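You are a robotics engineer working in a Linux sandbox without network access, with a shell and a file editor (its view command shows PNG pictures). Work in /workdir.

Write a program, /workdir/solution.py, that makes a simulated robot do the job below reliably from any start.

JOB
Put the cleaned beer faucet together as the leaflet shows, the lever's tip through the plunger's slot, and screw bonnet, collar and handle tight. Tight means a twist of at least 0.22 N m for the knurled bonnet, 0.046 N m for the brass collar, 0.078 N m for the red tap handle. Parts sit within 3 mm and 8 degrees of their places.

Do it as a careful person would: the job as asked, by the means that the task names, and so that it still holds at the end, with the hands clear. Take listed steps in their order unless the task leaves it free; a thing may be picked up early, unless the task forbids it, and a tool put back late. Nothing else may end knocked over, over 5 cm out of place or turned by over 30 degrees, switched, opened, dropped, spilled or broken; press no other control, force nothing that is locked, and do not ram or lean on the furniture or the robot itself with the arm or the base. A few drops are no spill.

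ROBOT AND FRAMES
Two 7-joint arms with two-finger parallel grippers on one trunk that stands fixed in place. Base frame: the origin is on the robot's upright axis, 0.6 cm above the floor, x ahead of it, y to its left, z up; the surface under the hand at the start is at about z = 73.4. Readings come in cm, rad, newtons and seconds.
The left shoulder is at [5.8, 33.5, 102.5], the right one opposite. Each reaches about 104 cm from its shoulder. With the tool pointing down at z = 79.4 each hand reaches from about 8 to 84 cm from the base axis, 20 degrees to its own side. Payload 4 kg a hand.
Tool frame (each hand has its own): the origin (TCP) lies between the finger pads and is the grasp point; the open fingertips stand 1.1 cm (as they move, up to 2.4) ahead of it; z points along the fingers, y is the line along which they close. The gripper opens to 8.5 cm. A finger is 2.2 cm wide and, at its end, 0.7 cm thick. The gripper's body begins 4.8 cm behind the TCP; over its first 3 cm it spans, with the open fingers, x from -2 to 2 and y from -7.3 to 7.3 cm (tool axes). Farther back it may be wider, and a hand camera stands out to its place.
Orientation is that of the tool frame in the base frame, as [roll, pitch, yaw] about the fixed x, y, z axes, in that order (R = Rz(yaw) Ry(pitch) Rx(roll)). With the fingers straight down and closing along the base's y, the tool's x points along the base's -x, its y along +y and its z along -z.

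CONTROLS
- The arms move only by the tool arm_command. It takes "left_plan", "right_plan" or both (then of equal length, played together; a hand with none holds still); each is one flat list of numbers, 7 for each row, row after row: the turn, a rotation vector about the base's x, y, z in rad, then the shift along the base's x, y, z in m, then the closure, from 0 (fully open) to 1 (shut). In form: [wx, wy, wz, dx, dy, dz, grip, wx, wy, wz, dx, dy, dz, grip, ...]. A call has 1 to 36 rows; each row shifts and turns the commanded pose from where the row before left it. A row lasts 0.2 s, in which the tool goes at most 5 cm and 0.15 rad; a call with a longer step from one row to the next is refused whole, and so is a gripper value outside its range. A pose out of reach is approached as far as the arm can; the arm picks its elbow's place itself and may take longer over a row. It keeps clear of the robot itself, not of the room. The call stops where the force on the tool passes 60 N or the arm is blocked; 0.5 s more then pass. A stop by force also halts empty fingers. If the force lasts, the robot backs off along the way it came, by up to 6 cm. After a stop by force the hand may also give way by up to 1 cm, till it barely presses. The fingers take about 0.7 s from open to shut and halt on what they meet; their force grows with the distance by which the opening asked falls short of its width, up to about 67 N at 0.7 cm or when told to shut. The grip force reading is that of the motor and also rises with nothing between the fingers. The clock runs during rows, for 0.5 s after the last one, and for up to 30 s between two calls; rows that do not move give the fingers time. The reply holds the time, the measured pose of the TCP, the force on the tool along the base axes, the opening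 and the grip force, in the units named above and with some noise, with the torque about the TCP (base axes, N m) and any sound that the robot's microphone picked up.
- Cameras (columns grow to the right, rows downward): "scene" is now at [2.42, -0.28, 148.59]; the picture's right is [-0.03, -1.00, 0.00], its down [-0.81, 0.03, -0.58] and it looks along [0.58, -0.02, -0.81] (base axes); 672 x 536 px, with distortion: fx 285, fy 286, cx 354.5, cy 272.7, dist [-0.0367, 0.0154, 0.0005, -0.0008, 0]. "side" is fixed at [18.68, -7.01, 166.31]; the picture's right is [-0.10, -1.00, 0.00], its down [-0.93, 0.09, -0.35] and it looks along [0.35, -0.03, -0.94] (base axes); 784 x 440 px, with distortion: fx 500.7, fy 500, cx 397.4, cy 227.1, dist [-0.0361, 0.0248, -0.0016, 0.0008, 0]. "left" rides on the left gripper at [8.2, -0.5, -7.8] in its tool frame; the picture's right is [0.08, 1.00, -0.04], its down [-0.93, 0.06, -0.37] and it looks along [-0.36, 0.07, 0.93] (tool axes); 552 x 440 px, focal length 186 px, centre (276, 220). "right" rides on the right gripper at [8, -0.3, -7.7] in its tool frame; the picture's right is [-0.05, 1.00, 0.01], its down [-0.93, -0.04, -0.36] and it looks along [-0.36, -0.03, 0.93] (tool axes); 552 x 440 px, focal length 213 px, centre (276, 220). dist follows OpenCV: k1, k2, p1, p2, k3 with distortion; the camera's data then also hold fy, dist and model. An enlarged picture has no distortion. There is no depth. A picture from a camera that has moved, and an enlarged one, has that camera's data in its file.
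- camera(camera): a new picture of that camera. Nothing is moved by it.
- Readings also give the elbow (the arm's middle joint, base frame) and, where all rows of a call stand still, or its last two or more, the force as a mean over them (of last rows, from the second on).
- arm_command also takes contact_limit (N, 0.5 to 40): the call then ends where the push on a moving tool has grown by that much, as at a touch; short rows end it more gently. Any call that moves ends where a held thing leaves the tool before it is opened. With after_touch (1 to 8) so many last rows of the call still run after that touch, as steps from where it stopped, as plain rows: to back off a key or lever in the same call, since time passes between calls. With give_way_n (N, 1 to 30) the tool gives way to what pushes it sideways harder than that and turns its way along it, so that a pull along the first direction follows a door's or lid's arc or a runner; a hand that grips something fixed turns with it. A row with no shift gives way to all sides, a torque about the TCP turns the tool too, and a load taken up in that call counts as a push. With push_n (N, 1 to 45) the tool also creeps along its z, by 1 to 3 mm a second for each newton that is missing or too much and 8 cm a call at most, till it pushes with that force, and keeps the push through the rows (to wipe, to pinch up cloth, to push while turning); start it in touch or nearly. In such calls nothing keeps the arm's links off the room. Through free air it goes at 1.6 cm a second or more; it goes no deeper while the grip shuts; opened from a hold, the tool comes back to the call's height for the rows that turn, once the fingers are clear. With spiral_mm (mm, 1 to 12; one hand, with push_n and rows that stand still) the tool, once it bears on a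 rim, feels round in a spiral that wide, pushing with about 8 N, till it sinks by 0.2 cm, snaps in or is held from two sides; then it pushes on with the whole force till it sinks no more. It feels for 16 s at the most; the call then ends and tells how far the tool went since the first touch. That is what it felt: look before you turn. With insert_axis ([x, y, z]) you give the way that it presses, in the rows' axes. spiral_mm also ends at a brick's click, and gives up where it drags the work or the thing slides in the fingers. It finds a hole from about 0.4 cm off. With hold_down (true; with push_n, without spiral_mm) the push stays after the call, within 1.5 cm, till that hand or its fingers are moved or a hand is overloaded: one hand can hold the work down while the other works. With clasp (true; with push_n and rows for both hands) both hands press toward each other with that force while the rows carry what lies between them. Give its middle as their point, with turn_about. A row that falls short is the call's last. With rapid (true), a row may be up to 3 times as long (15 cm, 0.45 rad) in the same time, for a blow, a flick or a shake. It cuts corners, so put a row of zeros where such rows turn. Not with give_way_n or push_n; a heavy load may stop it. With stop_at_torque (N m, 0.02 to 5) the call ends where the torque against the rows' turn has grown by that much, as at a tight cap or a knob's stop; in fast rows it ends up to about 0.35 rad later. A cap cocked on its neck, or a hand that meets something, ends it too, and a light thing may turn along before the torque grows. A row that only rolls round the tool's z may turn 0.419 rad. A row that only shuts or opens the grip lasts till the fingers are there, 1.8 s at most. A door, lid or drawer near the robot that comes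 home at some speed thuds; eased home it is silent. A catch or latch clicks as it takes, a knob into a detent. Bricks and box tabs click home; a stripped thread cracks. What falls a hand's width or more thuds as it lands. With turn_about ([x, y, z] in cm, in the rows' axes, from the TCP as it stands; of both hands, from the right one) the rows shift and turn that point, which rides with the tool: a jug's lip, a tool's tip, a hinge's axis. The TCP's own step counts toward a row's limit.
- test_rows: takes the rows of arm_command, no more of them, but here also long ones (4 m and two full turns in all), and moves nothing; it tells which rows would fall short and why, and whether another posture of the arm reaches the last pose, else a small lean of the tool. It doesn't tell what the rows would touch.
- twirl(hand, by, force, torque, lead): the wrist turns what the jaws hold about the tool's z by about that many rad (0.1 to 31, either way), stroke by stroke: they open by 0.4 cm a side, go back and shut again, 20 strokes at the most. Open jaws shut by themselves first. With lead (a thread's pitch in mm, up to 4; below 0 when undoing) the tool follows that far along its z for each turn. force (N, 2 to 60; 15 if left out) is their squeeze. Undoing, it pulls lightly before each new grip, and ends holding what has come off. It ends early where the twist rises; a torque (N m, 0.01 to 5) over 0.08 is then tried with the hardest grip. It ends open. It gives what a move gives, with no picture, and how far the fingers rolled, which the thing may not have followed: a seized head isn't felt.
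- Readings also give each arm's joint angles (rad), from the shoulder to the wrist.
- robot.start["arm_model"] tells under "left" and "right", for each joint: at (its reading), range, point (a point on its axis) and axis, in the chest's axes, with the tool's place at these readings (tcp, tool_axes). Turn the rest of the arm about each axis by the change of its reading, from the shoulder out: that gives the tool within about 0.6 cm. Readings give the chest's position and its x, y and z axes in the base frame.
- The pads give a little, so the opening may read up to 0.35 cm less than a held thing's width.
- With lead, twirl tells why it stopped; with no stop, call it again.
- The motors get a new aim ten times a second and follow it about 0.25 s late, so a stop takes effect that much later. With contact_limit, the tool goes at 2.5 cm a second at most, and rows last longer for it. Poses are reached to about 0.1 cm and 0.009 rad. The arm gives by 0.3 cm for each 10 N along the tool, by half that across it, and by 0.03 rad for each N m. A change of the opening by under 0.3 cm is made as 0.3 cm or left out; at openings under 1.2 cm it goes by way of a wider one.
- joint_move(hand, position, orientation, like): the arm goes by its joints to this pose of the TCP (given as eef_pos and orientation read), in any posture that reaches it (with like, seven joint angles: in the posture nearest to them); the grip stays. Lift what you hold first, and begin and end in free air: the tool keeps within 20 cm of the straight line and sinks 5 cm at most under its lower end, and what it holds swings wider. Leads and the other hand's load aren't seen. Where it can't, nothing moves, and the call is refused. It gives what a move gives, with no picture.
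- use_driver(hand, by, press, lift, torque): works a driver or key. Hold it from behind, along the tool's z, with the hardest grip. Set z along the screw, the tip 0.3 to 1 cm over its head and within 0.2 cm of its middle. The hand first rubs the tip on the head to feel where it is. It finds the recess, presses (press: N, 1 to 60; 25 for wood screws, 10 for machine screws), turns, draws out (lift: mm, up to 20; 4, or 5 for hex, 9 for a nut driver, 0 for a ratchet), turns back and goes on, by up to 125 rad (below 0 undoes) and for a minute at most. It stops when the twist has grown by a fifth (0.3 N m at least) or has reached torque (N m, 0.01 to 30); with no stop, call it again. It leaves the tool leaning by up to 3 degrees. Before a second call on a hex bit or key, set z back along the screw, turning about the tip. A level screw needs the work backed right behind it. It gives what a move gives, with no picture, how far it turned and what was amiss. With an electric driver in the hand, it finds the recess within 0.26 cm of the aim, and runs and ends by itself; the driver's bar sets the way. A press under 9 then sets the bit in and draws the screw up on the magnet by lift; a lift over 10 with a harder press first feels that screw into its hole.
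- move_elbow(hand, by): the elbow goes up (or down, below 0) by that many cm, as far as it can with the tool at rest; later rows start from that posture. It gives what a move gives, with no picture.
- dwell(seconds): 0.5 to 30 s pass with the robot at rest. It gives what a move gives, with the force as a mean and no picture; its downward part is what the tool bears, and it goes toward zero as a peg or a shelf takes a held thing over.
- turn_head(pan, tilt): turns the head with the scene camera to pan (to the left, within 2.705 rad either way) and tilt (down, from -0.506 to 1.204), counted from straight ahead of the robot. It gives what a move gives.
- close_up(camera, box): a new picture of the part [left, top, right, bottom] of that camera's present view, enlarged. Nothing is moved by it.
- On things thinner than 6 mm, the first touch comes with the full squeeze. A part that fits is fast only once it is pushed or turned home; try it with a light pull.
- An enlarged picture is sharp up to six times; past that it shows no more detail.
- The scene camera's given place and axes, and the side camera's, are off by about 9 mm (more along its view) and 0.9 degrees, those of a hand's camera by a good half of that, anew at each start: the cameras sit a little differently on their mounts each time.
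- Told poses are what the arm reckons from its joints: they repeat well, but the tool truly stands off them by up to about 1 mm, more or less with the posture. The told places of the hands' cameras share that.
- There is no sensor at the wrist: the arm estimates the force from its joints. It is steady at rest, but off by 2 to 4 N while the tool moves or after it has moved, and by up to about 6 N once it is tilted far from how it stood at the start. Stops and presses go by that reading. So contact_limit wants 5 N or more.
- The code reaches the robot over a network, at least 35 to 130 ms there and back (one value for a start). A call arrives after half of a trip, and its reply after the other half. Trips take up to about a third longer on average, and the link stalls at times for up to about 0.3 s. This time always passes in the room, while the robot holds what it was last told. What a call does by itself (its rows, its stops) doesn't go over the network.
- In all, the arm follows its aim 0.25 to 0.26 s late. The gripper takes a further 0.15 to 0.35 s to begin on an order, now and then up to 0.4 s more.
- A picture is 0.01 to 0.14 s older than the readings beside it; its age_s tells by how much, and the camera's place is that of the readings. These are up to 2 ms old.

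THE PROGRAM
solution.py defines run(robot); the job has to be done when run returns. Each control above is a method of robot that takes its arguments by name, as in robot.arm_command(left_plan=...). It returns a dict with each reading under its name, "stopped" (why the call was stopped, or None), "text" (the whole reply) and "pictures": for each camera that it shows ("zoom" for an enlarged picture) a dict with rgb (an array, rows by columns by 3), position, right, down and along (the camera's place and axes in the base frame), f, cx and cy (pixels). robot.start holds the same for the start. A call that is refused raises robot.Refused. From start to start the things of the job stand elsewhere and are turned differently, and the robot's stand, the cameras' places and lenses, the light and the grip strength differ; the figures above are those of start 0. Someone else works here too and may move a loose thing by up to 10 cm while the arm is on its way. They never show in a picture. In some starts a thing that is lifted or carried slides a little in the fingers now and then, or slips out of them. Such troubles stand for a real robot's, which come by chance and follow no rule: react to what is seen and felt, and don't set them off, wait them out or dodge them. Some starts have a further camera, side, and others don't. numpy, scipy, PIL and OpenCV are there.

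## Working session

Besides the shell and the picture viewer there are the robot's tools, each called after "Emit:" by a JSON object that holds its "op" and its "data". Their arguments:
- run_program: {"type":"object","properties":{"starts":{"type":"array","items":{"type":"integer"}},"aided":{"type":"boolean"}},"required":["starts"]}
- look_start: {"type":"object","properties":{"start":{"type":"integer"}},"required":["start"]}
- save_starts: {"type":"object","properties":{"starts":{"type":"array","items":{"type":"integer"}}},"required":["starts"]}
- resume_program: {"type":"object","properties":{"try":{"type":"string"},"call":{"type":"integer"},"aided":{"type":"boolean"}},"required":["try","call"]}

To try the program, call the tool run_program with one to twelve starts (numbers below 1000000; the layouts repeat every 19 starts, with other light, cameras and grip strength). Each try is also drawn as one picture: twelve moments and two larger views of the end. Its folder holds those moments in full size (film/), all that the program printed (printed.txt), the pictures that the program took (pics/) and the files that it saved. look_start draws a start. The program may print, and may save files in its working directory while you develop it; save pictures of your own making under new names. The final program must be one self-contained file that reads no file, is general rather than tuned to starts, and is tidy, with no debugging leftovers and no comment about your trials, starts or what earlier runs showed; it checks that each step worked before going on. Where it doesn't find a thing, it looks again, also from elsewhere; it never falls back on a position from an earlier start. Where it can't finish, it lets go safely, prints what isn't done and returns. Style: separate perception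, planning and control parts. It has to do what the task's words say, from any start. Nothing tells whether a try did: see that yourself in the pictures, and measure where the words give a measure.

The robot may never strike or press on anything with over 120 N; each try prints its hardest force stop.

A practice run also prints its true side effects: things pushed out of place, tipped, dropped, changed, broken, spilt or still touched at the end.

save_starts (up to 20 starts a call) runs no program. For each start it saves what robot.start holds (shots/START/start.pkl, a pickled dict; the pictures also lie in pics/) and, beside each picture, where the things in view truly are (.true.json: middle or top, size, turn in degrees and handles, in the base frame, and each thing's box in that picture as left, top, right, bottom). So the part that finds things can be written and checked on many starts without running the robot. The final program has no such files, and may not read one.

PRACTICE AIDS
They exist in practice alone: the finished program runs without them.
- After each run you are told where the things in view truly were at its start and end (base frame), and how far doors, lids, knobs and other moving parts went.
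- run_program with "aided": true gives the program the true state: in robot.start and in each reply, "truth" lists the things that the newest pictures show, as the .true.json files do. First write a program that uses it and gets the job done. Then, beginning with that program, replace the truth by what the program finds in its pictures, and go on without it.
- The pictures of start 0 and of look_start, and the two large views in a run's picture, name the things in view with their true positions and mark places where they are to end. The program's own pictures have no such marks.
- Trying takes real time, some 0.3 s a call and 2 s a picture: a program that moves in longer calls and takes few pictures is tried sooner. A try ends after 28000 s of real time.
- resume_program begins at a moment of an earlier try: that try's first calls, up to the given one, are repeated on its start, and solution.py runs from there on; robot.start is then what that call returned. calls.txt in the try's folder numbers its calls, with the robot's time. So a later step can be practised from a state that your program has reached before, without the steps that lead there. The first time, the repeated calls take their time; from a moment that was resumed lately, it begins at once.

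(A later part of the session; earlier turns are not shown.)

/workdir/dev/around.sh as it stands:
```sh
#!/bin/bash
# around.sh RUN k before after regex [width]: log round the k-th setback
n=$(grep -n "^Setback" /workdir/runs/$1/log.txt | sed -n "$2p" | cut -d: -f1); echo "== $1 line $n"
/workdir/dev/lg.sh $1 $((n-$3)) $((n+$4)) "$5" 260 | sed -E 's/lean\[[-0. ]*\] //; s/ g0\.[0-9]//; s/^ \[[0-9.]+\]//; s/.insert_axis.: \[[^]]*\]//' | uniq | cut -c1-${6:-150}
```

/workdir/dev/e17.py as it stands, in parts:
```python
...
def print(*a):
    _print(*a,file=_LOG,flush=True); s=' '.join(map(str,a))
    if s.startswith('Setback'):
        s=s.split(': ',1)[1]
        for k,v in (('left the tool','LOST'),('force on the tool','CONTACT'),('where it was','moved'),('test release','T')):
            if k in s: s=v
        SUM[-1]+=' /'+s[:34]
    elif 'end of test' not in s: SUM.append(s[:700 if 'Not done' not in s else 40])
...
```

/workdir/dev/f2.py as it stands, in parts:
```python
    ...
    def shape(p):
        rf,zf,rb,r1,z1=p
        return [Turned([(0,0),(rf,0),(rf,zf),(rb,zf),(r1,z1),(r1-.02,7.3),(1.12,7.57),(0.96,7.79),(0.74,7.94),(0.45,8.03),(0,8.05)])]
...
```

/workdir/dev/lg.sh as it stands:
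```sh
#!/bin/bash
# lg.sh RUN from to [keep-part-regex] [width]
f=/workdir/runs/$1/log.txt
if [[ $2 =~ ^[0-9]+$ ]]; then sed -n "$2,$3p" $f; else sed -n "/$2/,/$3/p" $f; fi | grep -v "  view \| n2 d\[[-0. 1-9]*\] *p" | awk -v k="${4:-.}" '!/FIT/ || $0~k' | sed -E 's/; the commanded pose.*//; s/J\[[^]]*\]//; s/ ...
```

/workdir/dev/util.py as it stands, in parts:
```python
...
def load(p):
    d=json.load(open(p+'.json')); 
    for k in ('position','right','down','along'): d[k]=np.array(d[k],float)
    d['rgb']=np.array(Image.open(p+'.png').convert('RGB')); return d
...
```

```bash
cd /workdir && cat src/m_job.py
```

```text
# ======================================================================================
# Control: the job
# ======================================================================================

class Assembly:
    TABLE = 73.4  # about where the table is, until the faucet is measured
    TRIES = 14    # for each part

    def __init__(self, robot):
        self.head = Head(robot)
        self.arms = [Arm(robot, side) for side in ("left", "right")]
        self.arm = None    # the arm at work
        self.held = None   # the part in its fingers, in the tool's frame
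        self.gap = None    # how wide they stood before they closed
        self.bench = self.pan = self.first_views = self.first_places = None
        self.grasps, self.finds = [], []  # what has been tried for the present part
        self.pushed_home = None           # the part that was last felt to reach its seat

    def fit(self, part):
        """Put a part on and screw it down; after a setback, look anew and try again."""
        self.grasps, self.finds = [], []
        for attempt in range(self.TRIES):
            try:
                if attempt or part not in self.bench.parts:
                    self.recover(part)
                if part not in self.bench.fitted:
                    self.pick(part)
                    self.insert(part)
                if part.torque:
                    self.tighten(part)
                return
            except Setback as why:
                print(f"Setback with the {part.name}: {why}.")
        raise Setback(f"the {part.name} didn't go on in {self.TRIES} tries")

    # ---- getting about

    def park(self, *arms):
        for arm in arms or self.arms:
            if not arm.parked:
                if self.bench:
                    arm.go(overhead(arm, arm.pose, self.bench.ceiling()), rest=0)
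                arm.park()

    def travel(self, arm, hand, gap):
        """Take an empty hand, opened so wide, over everything to above the pose."""
        self.park(*(other for other in self.arms if other is not arm))
        self.arm, ceiling = arm, self.bench.ceiling()
        self.gap = arm.opening = gap
        arm.go(overhead(arm, arm.pose, ceiling), overhead(arm, hand, ceiling))

    def carry(self, hand):
        """Take the held part to above the pose, gently and low, so that it can't fall far."""
        arm = self.arm
        way = low_way(arm.way_to(pose(level(hand.position) + Z * arm.position[2], hand.axes)),
                      hand.position[2], self.held, arm, self.bench)
        arm.go(*way, step=1.6)

    # ---- looking round

    def table_views(self):
        return [self.head.look(turn(Z * self.pan) @ [59, y, self.TABLE], 23) for y in (30, 0, -30)]

    def survey(self):
        """Find the faucet, set the three cameras right, and find the parts."""
        self.park()
        for self.pan in (0.0, -0.35, 0.35):
            tag("survey")  # DEV
            self.head.turn(self.pan)
            self.first_views = self.table_views()
            rough = spot_faucet(self.first_views, self.TABLE)
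            close_view = self.head.look(rough.middle, 10)
            rough = size_up(rough, close_view)
            show("rough", rough)  # DEV
            if rough.support > Bench.FOUND:
                self.bench = Bench(rough)
                faucet = self.look_closer(rough)
                show("faucet", faucet)  # DEV
                if faucet.support > Bench.FOUND:
                    register(close_view, rough, faucet)
                    self.bench = Bench(faucet)
                    self.take_stock(self.first_views)
                    self.first_places = dict(self.bench.parts)
                    return
        raise Setback("the faucet isn't to be seen")

    def look_closer(self, faucet):
        far, near = sorted(self.arms, key=lambda arm: -length(faucet.position - arm.shoulder))
        self.calibrate(far, faucet)
        self.park()
        self.calibrate(near, faucet)
        near.opening, views = near.OPEN, []
        tag("faucet")  # DEV
        for offset in ((-7, 0, 10), (0, -6 * near.sign, 10), (3, 3 * near.sign, 10)):
            near.go(within_reach(near, pose(faucet.position + offset, pointing_down(1.6 * near.sign))))
            views.append(near.look(faucet.position - 3 * Z, 7.5))
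        self.park()
        return measure_faucet(faucet, views)

    def calibrate(self, arm, faucet):
        """Let a hand's camera look at its own fingers, with the table as a background."""
        tag("fingers")  # DEV
        for ahead, aside, yaw in ((-10, 12, 1.2), (-4, 6, 2.0), (-12, 0, 1.6)):
            arm.go(within_reach(arm, pose(faucet.position + [ahead, aside * arm.sign, 13],
                                          pointing_down(yaw * arm.sign))))
            arm.mount, views = Mount(), []
            for opening, sides in ((arm.OPEN, (-1, 1)), (2.0, (0,))):
                arm.jaws(opening)
                for side in sides:
                    pad = arm.pose.at([0.3, side * (opening / 2 + 0.3), fingertip_reach(opening) - 2])
                    views.append((arm.width, arm.look(pad, 2.5)))
            if calibrate(arm.mount, views) > Bench.SURE:
                note("mount", arm.side, arm.mount.error)  # DEV
                return
        raise Setback(f"the {arm.side} camera doesn't make out its fingers")

    def take_stock(self, views):
        """Find the stands, and on them the parts that are not on the faucet."""
        bench = self.bench
        tag("stock")  # DEV
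        bench.find_stands(views, self.head.look(bench.faucet.position + 22 * X, 38))
        bench.parts = {part: body for part, body in bench.parts.items() if part in bench.fitted}
        for name, reach in (("board", 11), ("rest", 4)):
            if name in bench.stands:
                view = self.head.look(bench.stands[name].position + 2 * Z, 11)
                bench.follow_stand(name, view)
                bench.find_parts(name, view, reach)

    # ---- after a setback

    def recover(self, part):
        """Get the hand free, and know again where the part is."""
        tag("recover " + part.name)  # DEV
        if self.free_hand(part):
            return
        last, faucet = self.bench.parts.get(part), self.bench.faucet
        if last and length(level(last.middle - faucet.position)) < 8:
            for _ in self.hover(faucet.position + [(0, 0, 0), (-6, 0, 0)]):
                if self.inspect(part) is not None:
                    return
        self.search_for(part)

    def free_hand(self, part):
        """Let go of whatever is in the fingers; tells whether the part was set down on the table."""
        arm, bench = self.arm, self.bench
        if self.held and arm.holds and not bench.keeps(part, self.held.riding(arm)):
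            self.put_down(part)
            return True
        if self.held or (arm and not arm.parked and shortfall(arm, arm.pose, bench.ceiling()) > 0.5):
            self.let_go(part)
        return False

    def put_down(self, part):
        arm, bench = self.arm, self.bench
        if bench.engages(part, self.held.riding(arm)):
            self.draw_out(part)
        place = plan_placing(arm, part, self.held, bench, ON_TABLE)
        if not place:
            place = self.held.riding(pose(free_spot(bench, part), pointing_down(1.6 * arm.sign)))
            place = place.moved(Z * (bench.table - place.skin[:, 2].min()))
        hand = carrier(self.held, place)
        self.carry(hand.moved(1.5 * Z))
        arm.go(hand.moved(1.5 * Z), contact_limit=15)
        arm.play([hand.moved(-0.5 * Z)], step=0.2, contact_limit=7)
        self.let_go(part)
        bench.parts[part] = place

    def hover(self, points):
        """Bring a hand over each of the points in turn, where there is room."""
        for point in points:
            look = plan_look(self.arms, point, self.bench)
            if look:
                self.travel(*look, 4.0)
                yield self.arm

    def search_for(self, part):
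        """Look for a part all over the table.

        A find counts less if it led to nothing before, or if the table looks as ever there
        although the part has left its first place.
        """
        def changed(body):
            return has_changed(body, self.first_views, views, bench.bodies(but=part))

        bench, first, best = self.bench, self.first_places.get(part), None
        self.park()
        views = self.table_views()
        self.take_stock(views)
        left = [first] if first and changed(first) else []
        for found in filter(None, self.sightings(part, views)):
            found.support *= 0.7 ** sum(length(found.middle - other.middle) < 0.7 for other in self.finds + left)
            if left:
                found.support *= {True: 1, None: 0.8, False: 0.5}[changed(found)]
            best = best_of([best, found])
            if best.support > bench.CERTAIN:
                break
        if not best:
            raise Setback(f"the {part.name} isn't to be seen")
        show(part.name, best); true(part.name)  # DEV
        bench.parts[part] = best
        self.finds.append(best)

    def sightings(self, part, views):
        """Finds of a part: on its stand, where the table has changed, behind things, anywhere."""
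        bench = self.bench
        yield bench.parts.pop(part, None)
        tag("search " + part.name)  # DEV
        for place in changes(self.first_views, views, bench.table + 0.5)[:10]:
            yield bench.find(part, self.head.look(place, 8), place, 6)
        foot = bench.faucet.at(-Z * FAUCET_HEIGHT)
        for place in (foot, *(stand.position for stand in bench.stands.values() if stand.solids is not LEAFLET)):
            for arm in self.hover(place + [(6, 7, 0), (6, -7, 0)]):
                yield bench.find(part, arm.look(place, 12), place, 12)
        self.park()
        for place in foot + grid(18, (18, 36, 0)):
            yield bench.find(part, self.head.look(place, 11), place, 10)

    # ---- taking a part

    def approach(self, part):
        """Go over the part and look at it, until it is where it was expected; gives the grasp."""
        bench, failed = self.bench, list(self.grasps)
        for _ in range(4):
            planned = bench.parts[part]
            arm, grasp = plan_pick(self.arms, part, bench, failed)
            self.grasps.append(grasp.hand)
            self.travel(arm, backed_off(grasp.hand), grasp.width + SPARE)
            bench.follow_parts(part, arm.look(planned.middle, 8))
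            if much_the_same(bench.parts[part], planned):
                hand = following(grasp, planned, bench.parts[part])
                arm.go(within_reach(arm, backed_off(hand)), contact_limit=12)
                bench.pinpoint(part, arm.look(bench.parts[part].middle, 1.5 + planned.extent))
                hand = following(grasp, planned, bench.parts[part])
                if much_the_same(bench.parts[part], planned) and reaches(arm, hand):
                    return replace(grasp, hand=hand)
        raise Setback("it doesn't keep still")

    def pick(self, part):
        """Take the part and draw it clear of what it rests on."""
        tag("pick " + part.name)  # DEV
        grasp = self.approach(part)
        self.finds, self.pushed_home = [], None
        arm, bench, body = self.arm, self.bench, self.bench.parts[part]
        hand = grasp.hand.moved(-0.3 * grasp.low * grasp.hand.axis)
        arm.go(backed_off(hand, LIFT - 1), hand, step=0.5, contact_limit=10)
        arm.settle(np.zeros(3), hand.position)
        if grasp.low:
            arm.touch_down()
        held = body.seen_from(arm)
        arm.jaws(max(grasp.width - part.squeeze, 0), on_ground=grasp.low)
        true(part.name)  # DEV
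        if not -0.2 < arm.width - grasp.width < 0.25:
            raise Setback(f"the jaws closed to {arm.width:.1f} cm, not to {grasp.width:.1f}")
        self.held = held.moved(-Y * held.at(Z * grasp.hold)[1])
        del bench.parts[part]
        if bench.engages(part, body):
            self.draw_out(part)
        else:
            arm.go(within_reach(arm, arm.aim.moved(Z * (1.2 if grasp.low else 2.4))), step=0.5, contact_limit=20)

    def draw_out(self, part):
        arm, clear = self.arm, self.bench.goal(part, part.mouth + 1)
        way = -clear.axis * self.held.riding(arm).seen_from(clear).position[2]
        arm.go(arm.pose.moved(way), step=0.5, contact_limit=20)

    # ---- putting it on

    def line_up(self, part):
        """Bring the held part before its seat and look at both; gives the seat and the entry point."""
        arm, bench = self.arm, self.bench
        for _ in range(3):
            seat = plan_placing(arm, part, self.held, bench, ON_FAUCET)
            if not seat:
                raise Setback("it can't be put on as it is held")
            spin = seat.seen_from(bench.goal(part, 0)).axes
            waiting = bench.goal(part, part.mouth + part.stand_off, spin)
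            hand, middle = carrier(self.held, waiting), bench.goal(part, part.mouth / 2).position
            self.carry(min((hand.moved(side * 4 * level(hand.axes[:, 1]) + Z) for side in (-1, 1)),
                           key=lambda hand: length(wrist(arm, hand))))
            views = [arm.look(middle, 4.2)]
            arm.go(within_reach(arm, hand))
            views.append(arm.look(middle, 4.2))
            self.check_grip(part)
            true(part.name); show(part.name, self.held.riding(arm))  # DEV
            for view in views:
                view.load = self.held.riding(view.hand)
            bench.follow_faucet(views, part)
            if angle_of(self.held.riding(arm), waiting) < (0.15 if part is PLUNGER else 0.1):
                entry = bench.stem_top(views) if part.mouth == STEM_TOP else bench.goal(part, part.mouth).position
                return bench.goal(part, release_point(part, self.held), spin), entry
        raise Setback("it keeps sliding in the fingers")

    def check_grip(self, part):
        """See how the part lies in the fingers; a long one may have swung out of a close picture."""
        arm, expected = self.arm, self.held.riding(self.arm)
        if not arm.holds:
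            raise Setback("it has left the fingers")
        view = arm.look_at(expected)
        found = in_hand(part, self.held, view)
        if found.support < Bench.SURE and part.long:
            wide_view = arm.look(expected.at(Z * part.hold), part.height + 1)
            other = in_hand(part, self.held, wide_view)
            if other.support > found.support and angle_of(other, found) > 0.15:
                found, view = other, wide_view
        self.held = slot_turned(found, view.from_tool(), 0.08) if part is PLUNGER else found

    def slide_in(self, part):
        """Push the held part on until it bears; gives by how much it stays short of its seat."""
        arm = self.arm
        seat, entry = self.line_up(part)
        home = carrier(self.held, seat)
        before = home.moved(entry - seat.position + 0.4 * seat.axis)
        arm.go(before, contact_limit=12)
        arm.settle(self.held.position, before.at(self.held.position))
        home = home.moved(arm.aim.position - before.position)
        beyond = np.linspace(0, 0.9, 10) if release_point(part, self.held) == part.seat else [0]
        self.push(arm.aim.moved(-0.6 * seat.axis), *(home.moved(-depth * seat.axis) for depth in beyond))
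        guided = self.short_of(seat) > part.leeway and arm.feel_in(-seat.axis)
        if part is LEVER and self.short_of(seat) > part.leeway:
            self.find_slot(seat)
        return self.short_of(seat) - (0.25 if guided and part.torque else 0)

    def insert(self, part):
        """Slide the held part home, let go of it, and see that it sits there.

        A threaded part that twice stops only just short has met its thread early.
        """
        tag("insert " + part.name)  # DEV
        for last_try in (False, True):
            short = self.slide_in(part)
            went_past = short < -0.65
            if short < part.leeway + (0.15 if last_try and part.torque else 0) and not went_past:
                break
            if went_past or not last_try:
                self.draw_out(part)
        else:
            raise Setback("it doesn't go home")
        self.pushed_home = part
        if part is LEVER:
            self.square_up()
        self.let_go(part)
        self.inspect(part)
        if part not in self.bench.fitted:
            raise Setback("it isn't seen to sit right")

    def push(self, *stations):
        self.arm.play(stations, step=0.3, rest=2, contact_limit=8)
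        if not self.arm.holds:
            raise Setback("it has left the fingers")

    def short_of(self, seat):
        """How far the held part still has to go."""
        note("at", self.held.riding(self.arm).seen_from(seat).position)  # DEV
        return self.held.riding(self.arm).seen_from(seat).position[2]

    def turned(self, lever, angle):
        """The hand's pose that turns the held lever about its axis; None if it can't get there."""
        hand = carrier(self.held, lever.moved(spin=angle * lever.axis))
        cost = strain(self.arm, hand) + Surroundings(self.bench, but=LEVER).crowding(hand, self.arm.width)
        return hand if cost < np.inf else None

    def find_slot(self, seat):
        """Turn the lever in the neck, step by step, until its blade goes through the plunger's slot."""
        arm, lever = self.arm, self.held.riding(self.arm)
        if not self.bench.engages(LEVER, lever):
            return
        if not held_lengthwise(self.held):
            raise Setback("it has to be taken anew from above")
        steps = 0
        for end in (2, -9, 13):
            while steps != end and (hand := self.turned(lever, 0.25 * (steps + np.sign(end)))):
                steps += np.sign(end)
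                arm.play([arm.aim.moved(0.3 * Z), hand.moved(0.3 * Z)])
                self.push(hand.moved(Z * (seat.position[2] - lever.position[2] - 0.2)))
                if self.short_of(seat) < LEVER.leeway:
                    return

    def square_up(self):
        """Turn the lever until it slips in the pads, which sets the slot upright, and then some way back.

        The blade's play is thus shared: neither lever nor plunger can be turned by all of it.
        """
        lever = self.held.riding(self.arm.aim)
        for sign in (1, -1):
            *forth, back = (self.turned(lever, sign * share * BLADE_PLAY) for share in (0.7, 1.4, 2.1, 1.42))
            if all(forth) and back:
                self.arm.play(forth)
                self.arm.play([back])
                return

    def let_go(self, part):
        """Open the jaws and draw the hand back."""
        arm, bench = self.arm, self.bench
        if self.held:
            bench.parts[part], self.held = self.held.riding(arm), None
        arm.jaws(self.gap)
        back = bench.goal(part, 0).axis * (part is PLUNGER and length(arm.position - bench.faucet.position) < 7)
        arm.go(within_reach(arm, backed_off(arm.pose).moved(back)), step=1.5)

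    def inspect(self, part):
        """Look how far along its way in a part sits."""
        view = self.arm.look(self.bench.goal(part, 3).position, 4.5)
        true(part.name)  # DEV
        return self.bench.review(part, view, part is self.pushed_home)

    # ---- screwing it down

    def tighten(self, part):
        """Screw a part down until it binds, and draw it tight.

        One that seems to bind before it is home is undone and screwed down once more.
        """
        bench = self.bench
        tag("tighten " + part.name)  # DEV
        arm, spin = plan_twirl(self.arms, part, bench)
        self.travel(arm, twirling_pose(part, bench, part.seat, spin), part.width * bench.scale + SPARE)
        binds, undone = 0, False
        for _ in range(8):
            along = self.inspect(part)
            if part not in bench.fitted:
                raise Setback("it isn't seen on its thread")
            hand = twirling_pose(part, bench, max(along, part.tight), spin)
            arm.go(hand, step=0.5, contact_limit=10)
            arm.settle(np.zeros(3), hand.position)
            home = undone or along < part.tight + 0.2
            if binds and home and self.draw_tight(part):
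                self.let_go(part)
                return
            if binds > 1 and not home:
                arm.twirl(-9, 0.9)
                arm.jaws(self.gap)
                undone = True
            binds = binds + 1 if arm.twirl(31, max(part.torque, 0.07)) else 0
        raise Setback("it doesn't screw down")

    def draw_tight(self, part):
        """Turn the part on in growing steps until it is firm, or the pads slip; tells whether it is amply tight."""
        torque = 0.0
        for step in range(1, 8):
            torque = max(torque, self.arm.twist(step * (0.01 + 0.025 * part.firm)))
            twisted(self.arm, part, torque)  # DEV
            if torque > part.firm:
                break
        print(f"The {part.name} stands {torque:.2f} N m.")
        return torque > 1.5 * part.torque


def run(robot):
    job, done = Assembly(robot), []
    JOB[0] = job  # DEV
    part = PARTS[0]
    try:
        job.survey()
        for part in PARTS:
            job.fit(part)
            done.append(part)
        print("The faucet is together; bonnet, collar and handle are tight.")
    except Setback as why:
        print(f"Stopped: {why}. Not done: {', '.join(left.name for left in PARTS if left not in done)}.")
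    finally:
        try:
            if part not in done:
                job.free_hand(part)
            job.park()
        except Setback as why:
            print(f"The hands couldn't be taken away: {why}.")
```

```bash
cd /workdir && python3 -m py_compile solution.py && wc -l solution.py && grep -nE "DEV|show\(|note\(|tag\(|true\(|JOB\[|twisted\(|truth|open\(" solution.py; awk 'length>120{print FILENAME":"NR}' solution.py; python3 - <<'E'
import ast,re,builtins
s=open('solution.py').read(); t=ast.parse(s)
names=set()
for n in ast.walk(t):
    if isinstance(n,(ast.FunctionDef,ast.ClassDef)): names.add(n.name)
    if isinstance(n,ast.Name) and isinstance(n.ctx,ast.Store): names.add(n.id)
    if isinstance(n,ast.arg): names.add(n.arg)
    if isinstance(n,ast.Attribute) and isinstance(n.ctx,ast.Store): names.add(n.attr)
    if isinstance(n,ast.alias): names.add(n.asname or n.name)
    if isinstance(n,ast.ExceptHandler) and n.name: names.add(n.name)
print('once:',[n for n in names if len(re.findall(r'\b'+re.escape(n)+r'\b',s))<2])
print('undefined:',{n.id for n in ast.walk(t) if isinstance(n,ast.Name) and n.id not in names and not hasattr(builtins,n.id)})
E
dev/around.sh 050_start189 1 12 3 plunger 200
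```

```text
2213 solution.py
once: []
undefined: set()
== 050_start189 line 84
 FIT plunger [66.73 -13.95 75.47] z [0.76 -0.64 0.00] sup0.71 0.71 0.79 ERR[0.1 -0.04 -0.02]
 roll 0.0 0.95
 r n11 d[-0.03 0.02 -4.2] cl10 p[71.21 -17.64 77.1] yaw-0.70 f[0.7 0. 0.3] w2.84 
 r n3 d[0. 0. 0.] p[71.15 -17.69 77.05] yaw-0.70 f[0.9 0.2 0.] w1.85 g39.7 
 TRUE plunger ([69.0, -15.9, 75.5], -40.0, 1, [74.5, 76.4])
 r n6 d[0. 0. 2.4] cl20 p[71.2 -17.64 79.47] yaw-0.70 f[0.8 0.4 -0.4] w1.85 g39.6 
## insert plunger cpu 51
 r n18 d[-11.07 15.44 3.82] p[60.92 -3.23 79.99] yaw-1.35 f[-0.1 0.2 -0.1] w0.36 stopped in row 14 (right hand): the held thing left the tool
Setback with the plunger: stopped in row 14 (right hand): the held thing left the tool
## recover plunger cpu 51
 r n3 d[0. 0. 0.] p[60.89 -3.24 80.02] yaw-1.35 f[-0.2 -0.5 -0.4] w2.87 
 r n4 d[-0.05 -0.02 4.23] p[60.9 -3.3 84.25] yaw-1.35 f[-0.3 -1.2 0.8] w2.87 
```

Emit:
{"op": "run_program", "data": {"starts": [1001,1002,1003,1004,1005,1006,1007,1008,1009]}}

```text
start 1001: the program ran to its end; ended at 811 s after 263 calls; force stops 0; side effects: none; picture: runs/051_start1001/film.png
truly, at the start (base frame, cm): valve plunger middle [59.0, -24.1, 76.1], turned -54.0 degrees; ball lever middle [42.1, 13.1, 77.9], turned -122.0 degrees; black ball washer middle [37.1, 16.3, 75.7], turned -124.0 degrees; blue friction washer middle [40.0, 21.1, 75.6], turned 84.0 degrees; knurled bonnet middle [44.1, 24.6, 75.6], turned -36.0 degrees; brass collar middle [43.1, 15.9, 74.9], turned 163.0 degrees; red tap handle middle [48.1, 22.9, 78.6], turned 113.0 degrees; drying board middle [42.6, 19.5, 75.0], turned -122.0 degrees; plunger rest middle [58.4, -23.3, 74.8], turned -54.0 degrees
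truly, at the end (base frame, cm): valve plunger middle [56.7, -5.9, 81.6], turned -81.0 degrees; ball lever middle [56.5, -4.2, 84.5], turned -78.0 degrees; black ball washer middle [56.5, -4.3, 84.4], turned -166.0 degrees; blue friction washer middle [56.5, -4.2, 84.8], turned -29.0 degrees; knurled bonnet middle [56.5, -4.3, 84.2], turned -36.0 degrees; brass collar middle [56.5, -4.2, 86.3], turned 1.0 degrees; red tap handle middle [56.5, -4.2, 91.0], turned -96.0 degrees; white spacer middle [48.5, -55.1, 75.5], turned -46.0 degrees; white spacer middle [47.8, -63.7, 75.5], turned -125.0 degrees; rubber bumper middle [53.8, -68.4, 74.4], turned -82.0 degrees; rubber bumper middle [61.7, -67.2, 74.4], turned -82.0 degrees; scrap tray middle [63.2, -51.6, 74.9], turned -72.0 degrees; black rod grip middle [71.6, -65.7, 77.1], turned -82.0 degrees
The knurled bonnet stands 0.89 N m.
The brass collar stands 0.33 N m.
The red tap handle stands 0.28 N m.
The faucet is together; bonnet, collar and handle are tight.

start 1002: the program ran to its end; ended at 871 s after 275 calls; force stops 0; side effects: none; picture: runs/051_start1002/film.png
truly, at the start (base frame, cm): valve plunger middle [53.5, -37.8, 76.2], turned -108.0 degrees; ball lever middle [48.1, -3.2, 77.9], turned -129.0 degrees; black ball washer middle [44.6, -0.7, 75.8], turned -130.0 degrees; blue friction washer middle [48.6, 3.4, 75.7], turned 50.0 degrees; knurled bonnet middle [51.5, 6.3, 75.7], turned 76.0 degrees; brass collar middle [54.4, 1.4, 75.1], turned -40.0 degrees; red tap handle middle [57.6, 5.2, 78.7], turned 111.0 degrees; drying board middle [50.6, 1.4, 75.1], turned -133.0 degrees; plunger rest middle [53.8, -36.9, 74.9], turned -108.0 degrees
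truly, at the end (base frame, cm): valve plunger middle [56.8, -24.8, 81.7], turned -103.0 degrees; ball lever middle [57.2, -23.3, 84.6], turned 80.0 degrees; black ball washer middle [57.1, -23.3, 84.5], turned -177.0 degrees; blue friction washer middle [57.3, -23.3, 85.0], turned 80.0 degrees; knurled bonnet middle [57.2, -23.3, 84.4], turned -118.0 degrees; brass collar middle [57.2, -23.3, 86.4], turned 0.0 degrees; red tap handle middle [57.2, -23.3, 91.1], turned 121.0 degrees; white spacer middle [36.8, -68.6, 75.7], turned -151.0 degrees; scrap tray middle [45.0, -70.9, 75.1], turned -119.0 degrees; white spacer middle [27.2, -75.2, 75.7], turned -128.0 degrees; rubber bumper middle [30.3, -81.5, 74.6], turned -104.0 degrees; rubber bumper middle [38.1, -83.5, 74.6], turned -104.0 degrees; plunger rest middle [53.8, -36.9, 74.9], turned -109.0 degrees; black rod grip middle [47.8, -85.9, 77.3], turned -104.0 degrees
The knurled bonnet stands 1.01 N m.
The brass collar stands 0.62 N m.
The red tap handle stands 0.87 N m.
The faucet is together; bonnet, collar and handle are tight.

start 1003: the program ran to its end; ended at 791 s after 258 calls; force stops 0; side effects: none; picture: runs/051_start1003/film.png
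truly, at the start (base frame, cm): valve plunger middle [56.1, -39.7, 77.1], turned -98.0 degrees; ball lever middle [57.2, -1.1, 78.9], turned -89.0 degrees; black ball washer middle [51.6, -1.2, 76.7], turned -95.0 degrees; blue friction washer middle [51.6, 4.1, 76.6], turned -93.0 degrees; knurled bonnet middle [52.4, 9.6, 76.6], turned 31.0 degrees; brass collar middle [57.3, 3.0, 76.0], turned -42.0 degrees; red tap handle middle [58.2, 9.8, 79.5], turned 72.0 degrees; plunger rest middle [56.2, -38.8, 75.8], turned -98.0 degrees; drying board middle [54.3, 4.3, 76.0], turned -89.0 degrees; white spacer middle [51.9, -57.0, 76.4], turned -125.0 degrees
truly, at the end (base frame, cm): valve plunger middle [65.6, -16.0, 82.4], turned -92.0 degrees; ball lever middle [65.6, -14.5, 85.1], turned -88.0 degrees; black ball washer middle [65.6, -14.4, 85.1], turned -100.0 degrees; blue friction washer middle [65.6, -14.4, 85.5], turned -94.0 degrees; knurled bonnet middle [65.6, -14.5, 84.9], turned 13.0 degrees; brass collar middle [65.6, -14.5, 86.8], turned -14.0 degrees; red tap handle middle [65.6, -14.5, 91.4], turned 116.0 degrees; white spacer middle [51.9, -57.0, 76.4], turned -125.0 degrees; white spacer middle [46.4, -72.8, 76.4], turned -68.0 degrees; rubber bumper middle [51.3, -77.0, 75.6], turned -92.0 degrees; plunger rest middle [56.3, -38.8, 75.8], turned -98.0 degrees; rubber bumper middle [59.3, -77.3, 75.6], turned -92.0 degrees; black rod grip middle [69.3, -77.7, 78.4], turned -92.0 degrees; scrap tray middle [73.7, -66.2, 76.0], turned -142.0 degrees
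The knurled bonnet stands 1.21 N m.
The brass collar stands 0.53 N m.
The red tap handle stands 0.76 N m.
The faucet is together; bonnet, collar and handle are tight.

start 1004: the program ran to its end; ended at 808 s after 274 calls; force stops 0; side effects: none; picture: runs/051_start1004/film.png
truly, at the start (base frame, cm): valve plunger middle [63.1, -37.9, 76.9], turned -98.0 degrees; ball lever middle [73.1, -3.3, 78.4], turned 7.0 degrees; black ball washer middle [67.9, -3.4, 76.5], turned -69.0 degrees; blue friction washer middle [66.3, 1.6, 76.4], turned -52.0 degrees; knurled bonnet middle [63.3, 6.9, 76.4], turned 166.0 degrees; brass collar middle [70.1, 3.8, 75.8], turned -73.0 degrees; red tap handle middle [70.3, 9.8, 79.3], turned -43.0 degrees; plunger rest middle [63.2, -37.0, 75.6], turned -98.0 degrees; drying board middle [68.8, 2.5, 75.8], turned -71.0 degrees; faucet leaflet middle [81.3, -36.0, 86.8], turned -101.0 degrees; white spacer middle [33.6, -62.2, 76.4], turned -145.0 degrees; scrap tray middle [49.7, -68.2, 75.9], turned -163.0 degrees
truly, at the end (base frame, cm): valve plunger middle [59.4, -23.3, 82.1], turned -103.0 degrees; ball lever middle [59.8, -21.8, 84.8], turned 83.0 degrees; black ball washer middle [59.8, -21.7, 84.8], turned -104.0 degrees; blue friction washer middle [59.8, -21.8, 85.2], turned -86.0 degrees; knurled bonnet middle [59.8, -21.8, 84.6], turned -63.0 degrees; brass collar middle [59.8, -21.8, 86.5], turned 5.0 degrees; red tap handle middle [59.8, -21.8, 91.0], turned 35.0 degrees; white spacer middle [33.6, -62.2, 76.4], turned -145.0 degrees; scrap tray middle [49.7, -68.2, 75.9], turned -163.0 degrees; white spacer middle [34.8, -73.3, 76.4], turned -104.0 degrees; rubber bumper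 middle [33.1, -80.1, 75.3], turned -104.0 degrees; rubber bumper middle [40.9, -82.0, 75.3], turned -104.0 degrees; black rod grip middle [50.6, -84.4, 78.5], turned -104.0 degrees; plunger rest middle [63.2, -37.0, 75.6], turned -97.0 degrees
The knurled bonnet stands 0.44 N m.
The brass collar stands 0.20 N m.
The red tap handle stands 0.56 N m.
The faucet is together; bonnet, collar and handle are tight.

start 1005: the program ran to its end; ended at 864 s after 265 calls; force stops 0; side effects: none; picture: runs/051_start1005/film.png
truly, at the start (base frame, cm): valve plunger middle [61.0, -25.2, 76.6], turned -75.0 degrees; ball lever middle [54.6, 16.6, 78.4], turned -58.0 degrees; black ball washer middle [49.9, 13.7, 76.2], turned -44.0 degrees; blue friction washer middle [46.8, 18.2, 76.1], turned -44.0 degrees; knurled bonnet middle [43.3, 21.7, 76.1], turned 73.0 degrees; brass collar middle [50.8, 20.8, 75.4], turned -24.0 degrees; red tap handle middle [48.7, 26.0, 79.0], turned 159.0 degrees; drying board middle [49.3, 19.8, 75.5], turned -58.0 degrees; plunger rest middle [60.8, -24.3, 75.3], turned -75.0 degrees
truly, at the end (base frame, cm): valve plunger middle [55.4, -7.6, 81.9], turned -83.0 degrees; ball lever middle [55.1, -6.1, 84.7], turned -78.0 degrees; black ball washer middle [55.1, -6.0, 84.6], turned -8.0 degrees; blue friction washer middle [55.1, -6.1, 85.0], turned -8.0 degrees; knurled bonnet middle [55.2, -6.1, 84.5], turned 48.0 degrees; brass collar middle [55.1, -6.1, 86.4], turned -174.0 degrees; red tap handle middle [55.1, -6.1, 91.0], turned 24.0 degrees; white spacer middle [50.7, -59.9, 75.9], turned -68.0 degrees; white spacer middle [49.8, -63.1, 75.9], turned -83.0 degrees; rubber bumper middle [50.6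, -70.0, 75.0], turned -83.0 degrees; rubber bumper middle [58.5, -69.1, 75.0], turned -83.0 degrees; black rod grip middle [68.4, -67.9, 77.6], turned -83.0 degrees; scrap tray middle [69.3, -55.3, 75.5], turned -46.0 degrees
The knurled bonnet stands 0.75 N m.
The brass collar stands 0.33 N m.
The red tap handle stands 0.31 N m.
The faucet is together; bonnet, collar and handle are tight.

start 1006: the program ran to its end; ended at 871 s after 282 calls; force stops 0; side effects: none; picture: runs/051_start1006/film.png
truly, at the start (base frame, cm): valve plunger middle [69.0, -15.9, 75.5], turned -40.0 degrees; ball lever middle [53.7, 24.9, 77.2], turned -63.0 degrees; black ball washer middle [48.9, 22.6, 75.1], turned -51.0 degrees; blue friction washer middle [46.3, 27.2, 75.0], turned 105.0 degrees; knurled bonnet middle [43.3, 32.7, 74.9], turned -98.0 degrees; brass collar middle [50.0, 30.2, 74.3], turned -7.0 degrees; red tap handle middle [50.3, 34.8, 77.8], turned 98.0 degrees; drying board middle [48.9, 28.5, 74.4], turned -63.0 degrees; plunger rest middle [68.3, -15.3, 74.2], turned -40.0 degrees
truly, at the end (base frame, cm): valve plunger middle [62.6, 6.7, 80.6], turned -80.0 degrees; ball lever middle [62.4, 8.2, 83.3], turned -76.0 degrees; black ball washer middle [62.4, 8.2, 83.3], turned -6.0 degrees; blue friction washer middle [62.4, 8.2, 83.6], turned 66.0 degrees; knurled bonnet middle [62.4, 8.2, 83.1], turned -102.0 degrees; brass collar middle [62.4, 8.2, 85.0], turned 110.0 degrees; red tap handle middle [62.4, 8.2, 89.4], turned -160.0 degrees; white spacer middle [54.4, -52.8, 74.9], turned -44.0 degrees; rubber bumper middle [60.9, -55.9, 74.0], turned -81.0 degrees; white spacer middle [62.9, -44.2, 74.9], turned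 -89.0 degrees; rubber bumper middle [68.8, -54.6, 74.0], turned -81.0 degrees; drying board middle [48.9, 28.5, 74.4], turned -63.0 degrees; red player middle [64.2, -82.0, 74.1], turned -81.0 degrees
The knurled bonnet stands 0.96 N m.
The brass collar stands 0.50 N m.
The red tap handle stands 0.34 N m.
The faucet is together; bonnet, collar and handle are tight.

start 1007: the program ran to its end; ended at 762 s after 255 calls; force stops 0; side effects: none; picture: runs/051_start1007/film.png
truly, at the start (base frame, cm): valve plunger middle [59.7, -33.6, 75.8], turned -103.0 degrees; ball lever middle [54.0, 7.2, 77.5], turned -69.0 degrees; black ball washer middle [48.8, 5.1, 75.4], turned -57.0 degrees; blue friction washer middle [46.8, 10.1, 75.3], turned -64.0 degrees; knurled bonnet middle [46.1, 14.1, 75.3], turned -115.0 degrees; brass collar middle [50.4, 13.4, 74.6], turned 43.0 degrees; red tap handle middle [49.7, 18.8, 78.2], turned 97.0 degrees; plunger rest middle [59.9, -32.7, 74.5], turned -103.0 degrees; drying board middle [49.4, 11.2, 74.7], turned -69.0 degrees; white spacer middle [48.6, -56.9, 75.2], turned -56.0 degrees
truly, at the end (base frame, cm): valve plunger middle [57.1, -14.4, 81.0], turned -88.0 degrees; ball lever middle [57.0, -12.9, 83.8], turned -85.0 degrees; black ball washer middle [57.0, -12.9, 83.7], turned -75.0 degrees; blue friction washer middle [57.1, -12.9, 84.1], turned -84.0 degrees; knurled bonnet middle [57.1, -12.9, 83.5], turned 85.0 degrees; brass collar middle [57.0, -12.9, 85.5], turned 112.0 degrees; red tap handle middle [57.0, -12.9, 90.0], turned 156.0 degrees; white spacer middle [48.6, -56.9, 75.2], turned -56.0 degrees; white spacer middle [48.2, -67.5, 75.2], turned -89.0 degrees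; rubber bumper middle [46.1, -76.1, 74.3], turned -89.0 degrees; scrap tray middle [58.8, -63.7, 74.7], turned -56.0 degrees; rubber bumper middle [54.1, -75.9, 74.3], turned -89.0 degrees; black rod grip middle [64.1, -75.8, 76.9], turned -89.0 degrees; plunger rest middle [59.9, -32.7, 74.5], turned -102.0 degrees
The knurled bonnet stands 0.69 N m.
The brass collar stands 0.36 N m.
The red tap handle stands 0.43 N m.
The faucet is together; bonnet, collar and handle are tight.

start 1008: the program ran to its end; ended at 733 s after 261 calls; force stops 0; side effects: none; picture: runs/051_start1008/film.png
truly, at the start (base frame, cm): valve plunger middle [72.3, -19.2, 75.6], turned -75.0 degrees; ball lever middle [55.2, 12.3, 77.3], turned -50.0 degrees; black ball washer middle [51.2, 9.0, 75.2], turned 130.0 degrees; blue friction washer middle [47.8, 12.9, 75.1], turned 140.0 degrees; knurled bonnet middle [43.7, 14.9, 75.1], turned 48.0 degrees; brass collar middle [50.6, 17.1, 74.5], turned 21.0 degrees; red tap handle middle [47.2, 20.5, 77.9], turned -162.0 degrees; drying board middle [49.8, 14.6, 74.6], turned -50.0 degrees
truly, at the end (base frame, cm): valve plunger middle [63.7, -5.2, 80.7], turned -80.0 degrees; ball lever middle [63.4, -3.7, 83.3], turned -74.0 degrees; black ball washer middle [63.4, -3.7, 83.2], turned 177.0 degrees; blue friction washer middle [63.4, -3.7, 83.6], turned 112.0 degrees; knurled bonnet middle [63.4, -3.8, 83.1], turned 142.0 degrees; brass collar middle [63.4, -3.7, 84.9], turned -112.0 degrees; red tap handle middle [63.4, -3.7, 89.3], turned 50.0 degrees; white spacer middle [57.0, -58.5, 75.0], turned -20.0 degrees; white spacer middle [64.0, -51.7, 75.0], turned -121.0 degrees; rubber bumper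 middle [62.4, -67.9, 74.2], turned -80.0 degrees; rubber bumper middle [70.3, -66.5, 74.2], turned -80.0 degrees
The knurled bonnet stands 1.07 N m.
The brass collar stands 0.46 N m.
The red tap handle stands 0.62 N m.
The faucet is together; bonnet, collar and handle are tight.

start 1009: the program ran to its end; ended at 906 s after 292 calls; force stops 0; side effects: none; picture: runs/051_start1009/film.png
truly, at the start (base frame, cm): valve plunger middle [61.0, -28.7, 76.2], turned -56.0 degrees; ball lever middle [50.7, 13.4, 78.0], turned -95.0 degrees; black ball washer middle [45.1, 13.8, 75.8], turned -106.0 degrees; blue friction washer middle [45.6, 19.2, 75.7], turned 88.0 degrees; knurled bonnet middle [45.2, 23.9, 75.7], turned -85.0 degrees; brass collar middle [51.0, 20.9, 75.1], turned 56.0 degrees; red tap handle middle [50.4, 26.6, 78.6], turned -62.0 degrees; drying board middle [48.4, 19.1, 75.1], turned -95.0 degrees; plunger rest middle [60.5, -27.9, 74.9], turned -56.0 degrees
truly, at the end (base frame, cm): valve plunger middle [58.4, -5.6, 81.5], turned -97.0 degrees; ball lever middle [58.6, -4.0, 84.2], turned -92.0 degrees; black ball washer middle [58.6, -4.0, 84.2], turned -113.0 degrees; blue friction washer middle [58.7, -4.0, 84.6], turned 87.0 degrees; knurled bonnet middle [58.6, -4.0, 84.0], turned 154.0 degrees; brass collar middle [58.6, -4.0, 85.9], turned -37.0 degrees; red tap handle middle [58.6, -4.0, 90.5], turned -170.0 degrees; white spacer middle [41.6, -60.1, 75.7], turned -65.0 degrees; rubber bumper middle [38.4, -64.9, 74.6], turned -98.0 degrees; white spacer middle [45.8, -47.0, 75.7], turned -89.0 degrees; rubber bumper middle [46.3, -65.9, 74.6], turned -98.0 degrees; black rod grip middle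 [56.2, -67.3, 77.6], turned -98.0 degrees; scrap tray middle [54.5, -55.8, 75.1], turned -71.0 degrees; red player middle [33.9, -90.8, 74.8], turned -98.0 degrees; red player middle [41.8, -91.8, 74.8], turned -98.0 degrees; plunger rest middle [60.5, -27.9, 74.9], turned -55.0 degrees
The knurled bonnet stands 1.06 N m.
Setback with the brass collar: the brass collar isn't where it was.
The brass collar stands 0.38 N m.
The red tap handle stands 0.46 N m.
The faucet is together; bonnet, collar and handle are tight.
```

```bash
cd /workdir; grep -n -i "leaflet" solution.py | head -20; grep -il "leaflet" dev/* | head; ls runs | head -40 | tr '\n' ' '; ls tmp | head -50 | tr '\n' ' '; sed -n 1,30p solution.py
```

```text
414:LEAFLET = [Hull([(x, y + back, z) for x in (-21.3, 21.3) for y, z in ((0, 0), (13.6, 26.8))
889:        self.stands = {}     # the board, the plunger's rest and the leaflet
915:        return max(body.skin[:, 2].max() for body in self.bodies(but="leaflet")) + 1.5
932:        leaflet = spot(LEAFLET, [wide_view], self.table, 1.0, 0.04, 1.6, facing, (36, 48, 0))
933:        for name, solids, body in (("board", BOARD, board), ("rest", REST, rest), ("leaflet", LEAFLET, leaflet)):
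1071:                           if stand.solids is not LEAFLET and length(level(stand.position - near)) < stand.extent])
1369:            for body in bench.bodies(but=part) if body.solids is not LEAFLET]
1967:        for place in (foot, *(stand.position for stand in bench.stands.values() if stand.solids is not LEAFLET)):
dev/e12.py
dev/e13.py
dev/e3.py
dev/final_045.py
dev/final_050.py
dev/fitlib.py
dev/meas4.py
dev/t8.py
002_start1 003_start0 004_start0 005_start0 006_start0 006_start1 006_start2 006_start3 006_start4 006_start5 006_start6 006_start7 006_start8 006_start9 007_start10 007_start11 007_start12 007_start13 007_start14 007_start15 007_start16 007_start17 007_start18 007_start19 008_start0 009_start0 010_start0 011_start0 012_start0 013_start0 014_start0 015_start0 016_start0 017_start0 018_start11 018_start8 019_start11 019_start13 019_start16 019_start8 a.png a.txt all0.png all1.png b.txt cal0.pkl cal1.pkl cal2.pkl col.pkl l.txt leaf.png m.png m1.png m2.png m3.png o1 o1.txt o2 o2.txt p1.py p2.py p3.py p4.py p5.py p6.py p7.py p8.py s0.txt s1.txt t11_before.txt t27_before.txt x1.py x2.py x3.py """Assemble the beer faucet: plunger, lever, two washers, bonnet, collar, handle.

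Lengths are in cm and angles in rad, in the robot's base frame unless said otherwise.
"""
import copy
from dataclasses import dataclass, replace
from functools import cached_property, lru_cache

import cv2
import numpy as np
from scipy import ndimage
from scipy.spatial import ConvexHull, KDTree
from scipy.spatial.transform import Rotation

X, Y, Z = np.eye(3)
DOWN = np.diag([-1.0, 1.0, -1.0])


class Setback(Exception):
    """A step did not work out; it may be tried again."""


def unit(v):
    v = np.asarray(v, float)
    return v / np.maximum(np.linalg.norm(v, axis=-1, keepdims=True), 1e-12)


def turn(vector):
    return Rotation.from_rotvec(vector).as_matrix()
```

View /workdir/runs/051_start1009/film.png

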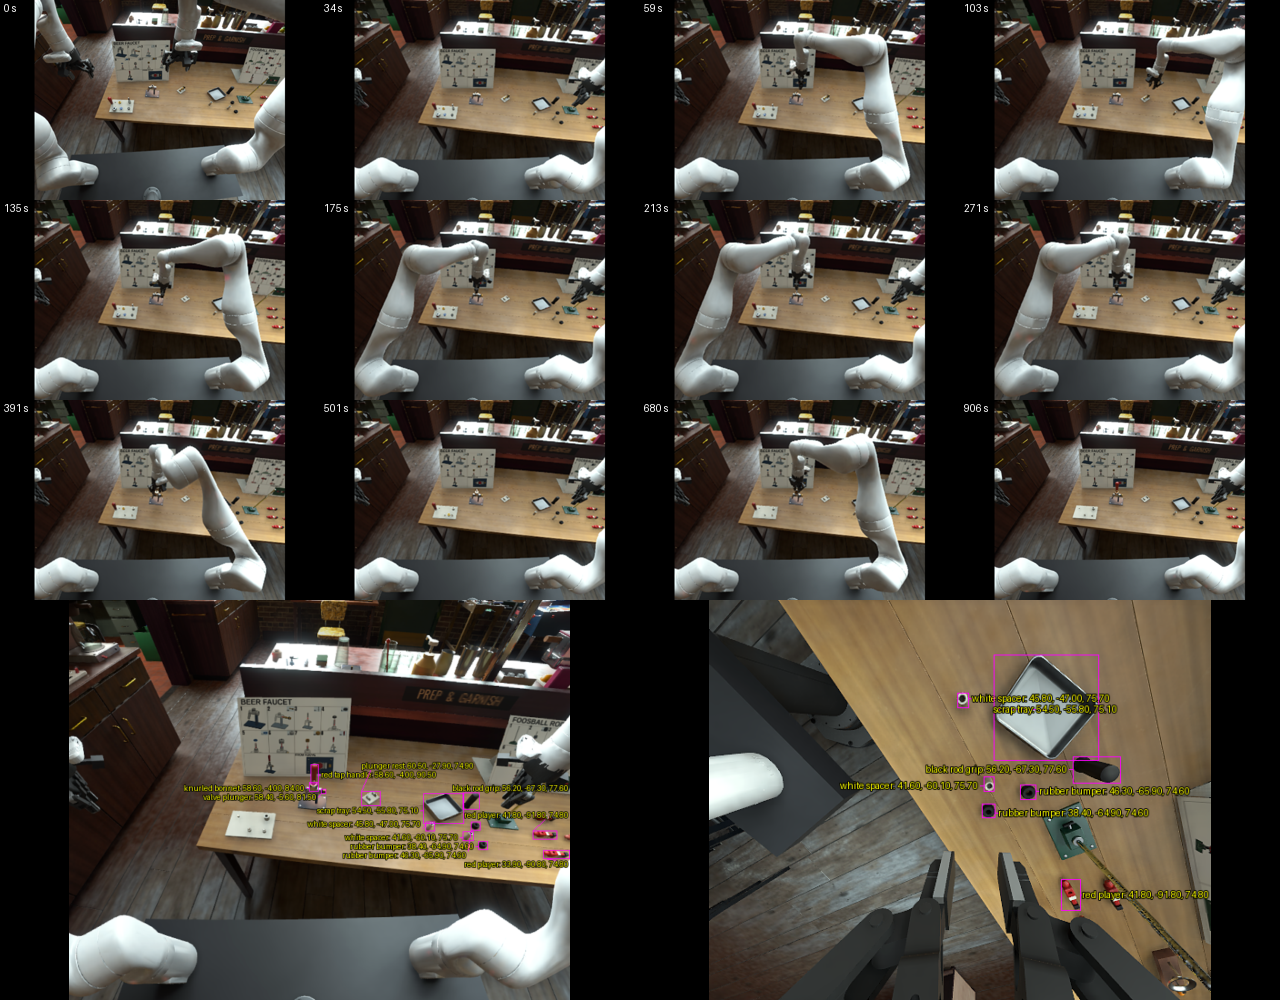

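```bash
cd /workdir && cmp solution.py dev/final_050.py && ls runs/051_start1001/pics | head -60 | tr '\n' ' '; ls -la tmp/leaf.png; cat runs/051_start1001/pics/$(ls runs/051_start1001/pics | grep json | sed -n 5p) | head -c 900; grep -n "close_up" runs/051_start1001/calls.txt | head -20
```

```text
000_left.json 000_left.png 000_right.json 000_right.png 000_scene.json 000_scene.png 000_side.json 000_side.png 005_scene.json 005_scene.png 006_zoom.json 006_zoom.png 007_zoom.json 007_zoom.png 008_zoom.json 008_zoom.png 009_zoom.json 009_zoom.png 014_zoom.json 014_zoom.png 015_zoom.json 015_zoom.png 017_zoom.json 017_zoom.png 023_zoom.json 023_zoom.png 024_zoom.json 024_zoom.png 027_zoom.json 027_zoom.png 029_zoom.json 029_zoom.png 031_zoom.json 031_zoom.png 034_zoom.json 034_zoom.png 037_zoom.json 037_zoom.png 039_zoom.json 039_zoom.png 041_zoom.json 041_zoom.png 045_zoom.json 045_zoom.png 047_zoom.json 047_zoom.png 056_zoom.json 056_zoom.png 058_zoom.json 058_zoom.png 059_zoom.json 059_zoom.png 068_zoom.json 068_zoom.png 073_zoom.json 073_zoom.png 075_zoom.json 075_zoom.png 083_zoom.json 083_zoom.png -rw-r--r-- 1 agent agent 2161917 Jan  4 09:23 tmp/leaf.png
{"position": [2.75, 0.02, 148.98], "right": [0.002, -1.0, 0.0], "down": [-0.7831, -0.0016, -0.6218], "along": [0.6218, 0.0013, -0.7831], "f": 304.2, "cx": 342.3, "cy": 267.2, "fy": 304.2, "dist": [-0.0777, 0.0216, 0.0011, 0.0015, 0], "model": "radial", "age_s": 0.032}5:5 9.5 s close_up
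6:6 9.6 s close_up
7:7 9.8 s close_up
8:8 22.8 s close_up
11:11 28.2 s close_up
12:12 28.4 s close_up
14:14 30.5 s close_up
19:19 40.1 s close_up
20:20 40.2 s close_up
22:22 42.4 s close_up
24:24 45.1 s close_up
26:26 46.6 s close_up
28:28 48.2 s close_up
31:31 55.9 s close_up
32:32 67.4 s close_up
33:33 87.0 s close_up
35:35 94.3 s close_up
37:37 98.4 s close_up
44:44 112.1 s close_up
46:46 113.5 s close_up
```

```bash
cd /workdir && python3 - <<'E'
import glob,json,cv2,numpy as np
ims=[]
for d in sorted(glob.glob('runs/051_*'))+sorted(glob.glob('runs/048_*'))[:3]:
    best=None
    for j in sorted(glob.glob(d+'/pics/*_zoom.json'))[:22]:
        c=json.load(open(j))
        if c['position'][2]>140 and (best is None or c['f']<best[0]): best=(c['f'],j)
    im=cv2.imread(best[1][:-4]+'png'); h,w=im.shape[:2]
    ims.append(cv2.resize(im[int(h*.12):int(h*.68),int(w*.08):int(w*.92)],(600,400),interpolation=cv2.INTER_AREA))
print(h,w)
cv2.imwrite('tmp/a.png',np.vstack([np.hstack(ims[i:i+3]) for i in range(0,12,3)]))
E
```

```text
538 672
```

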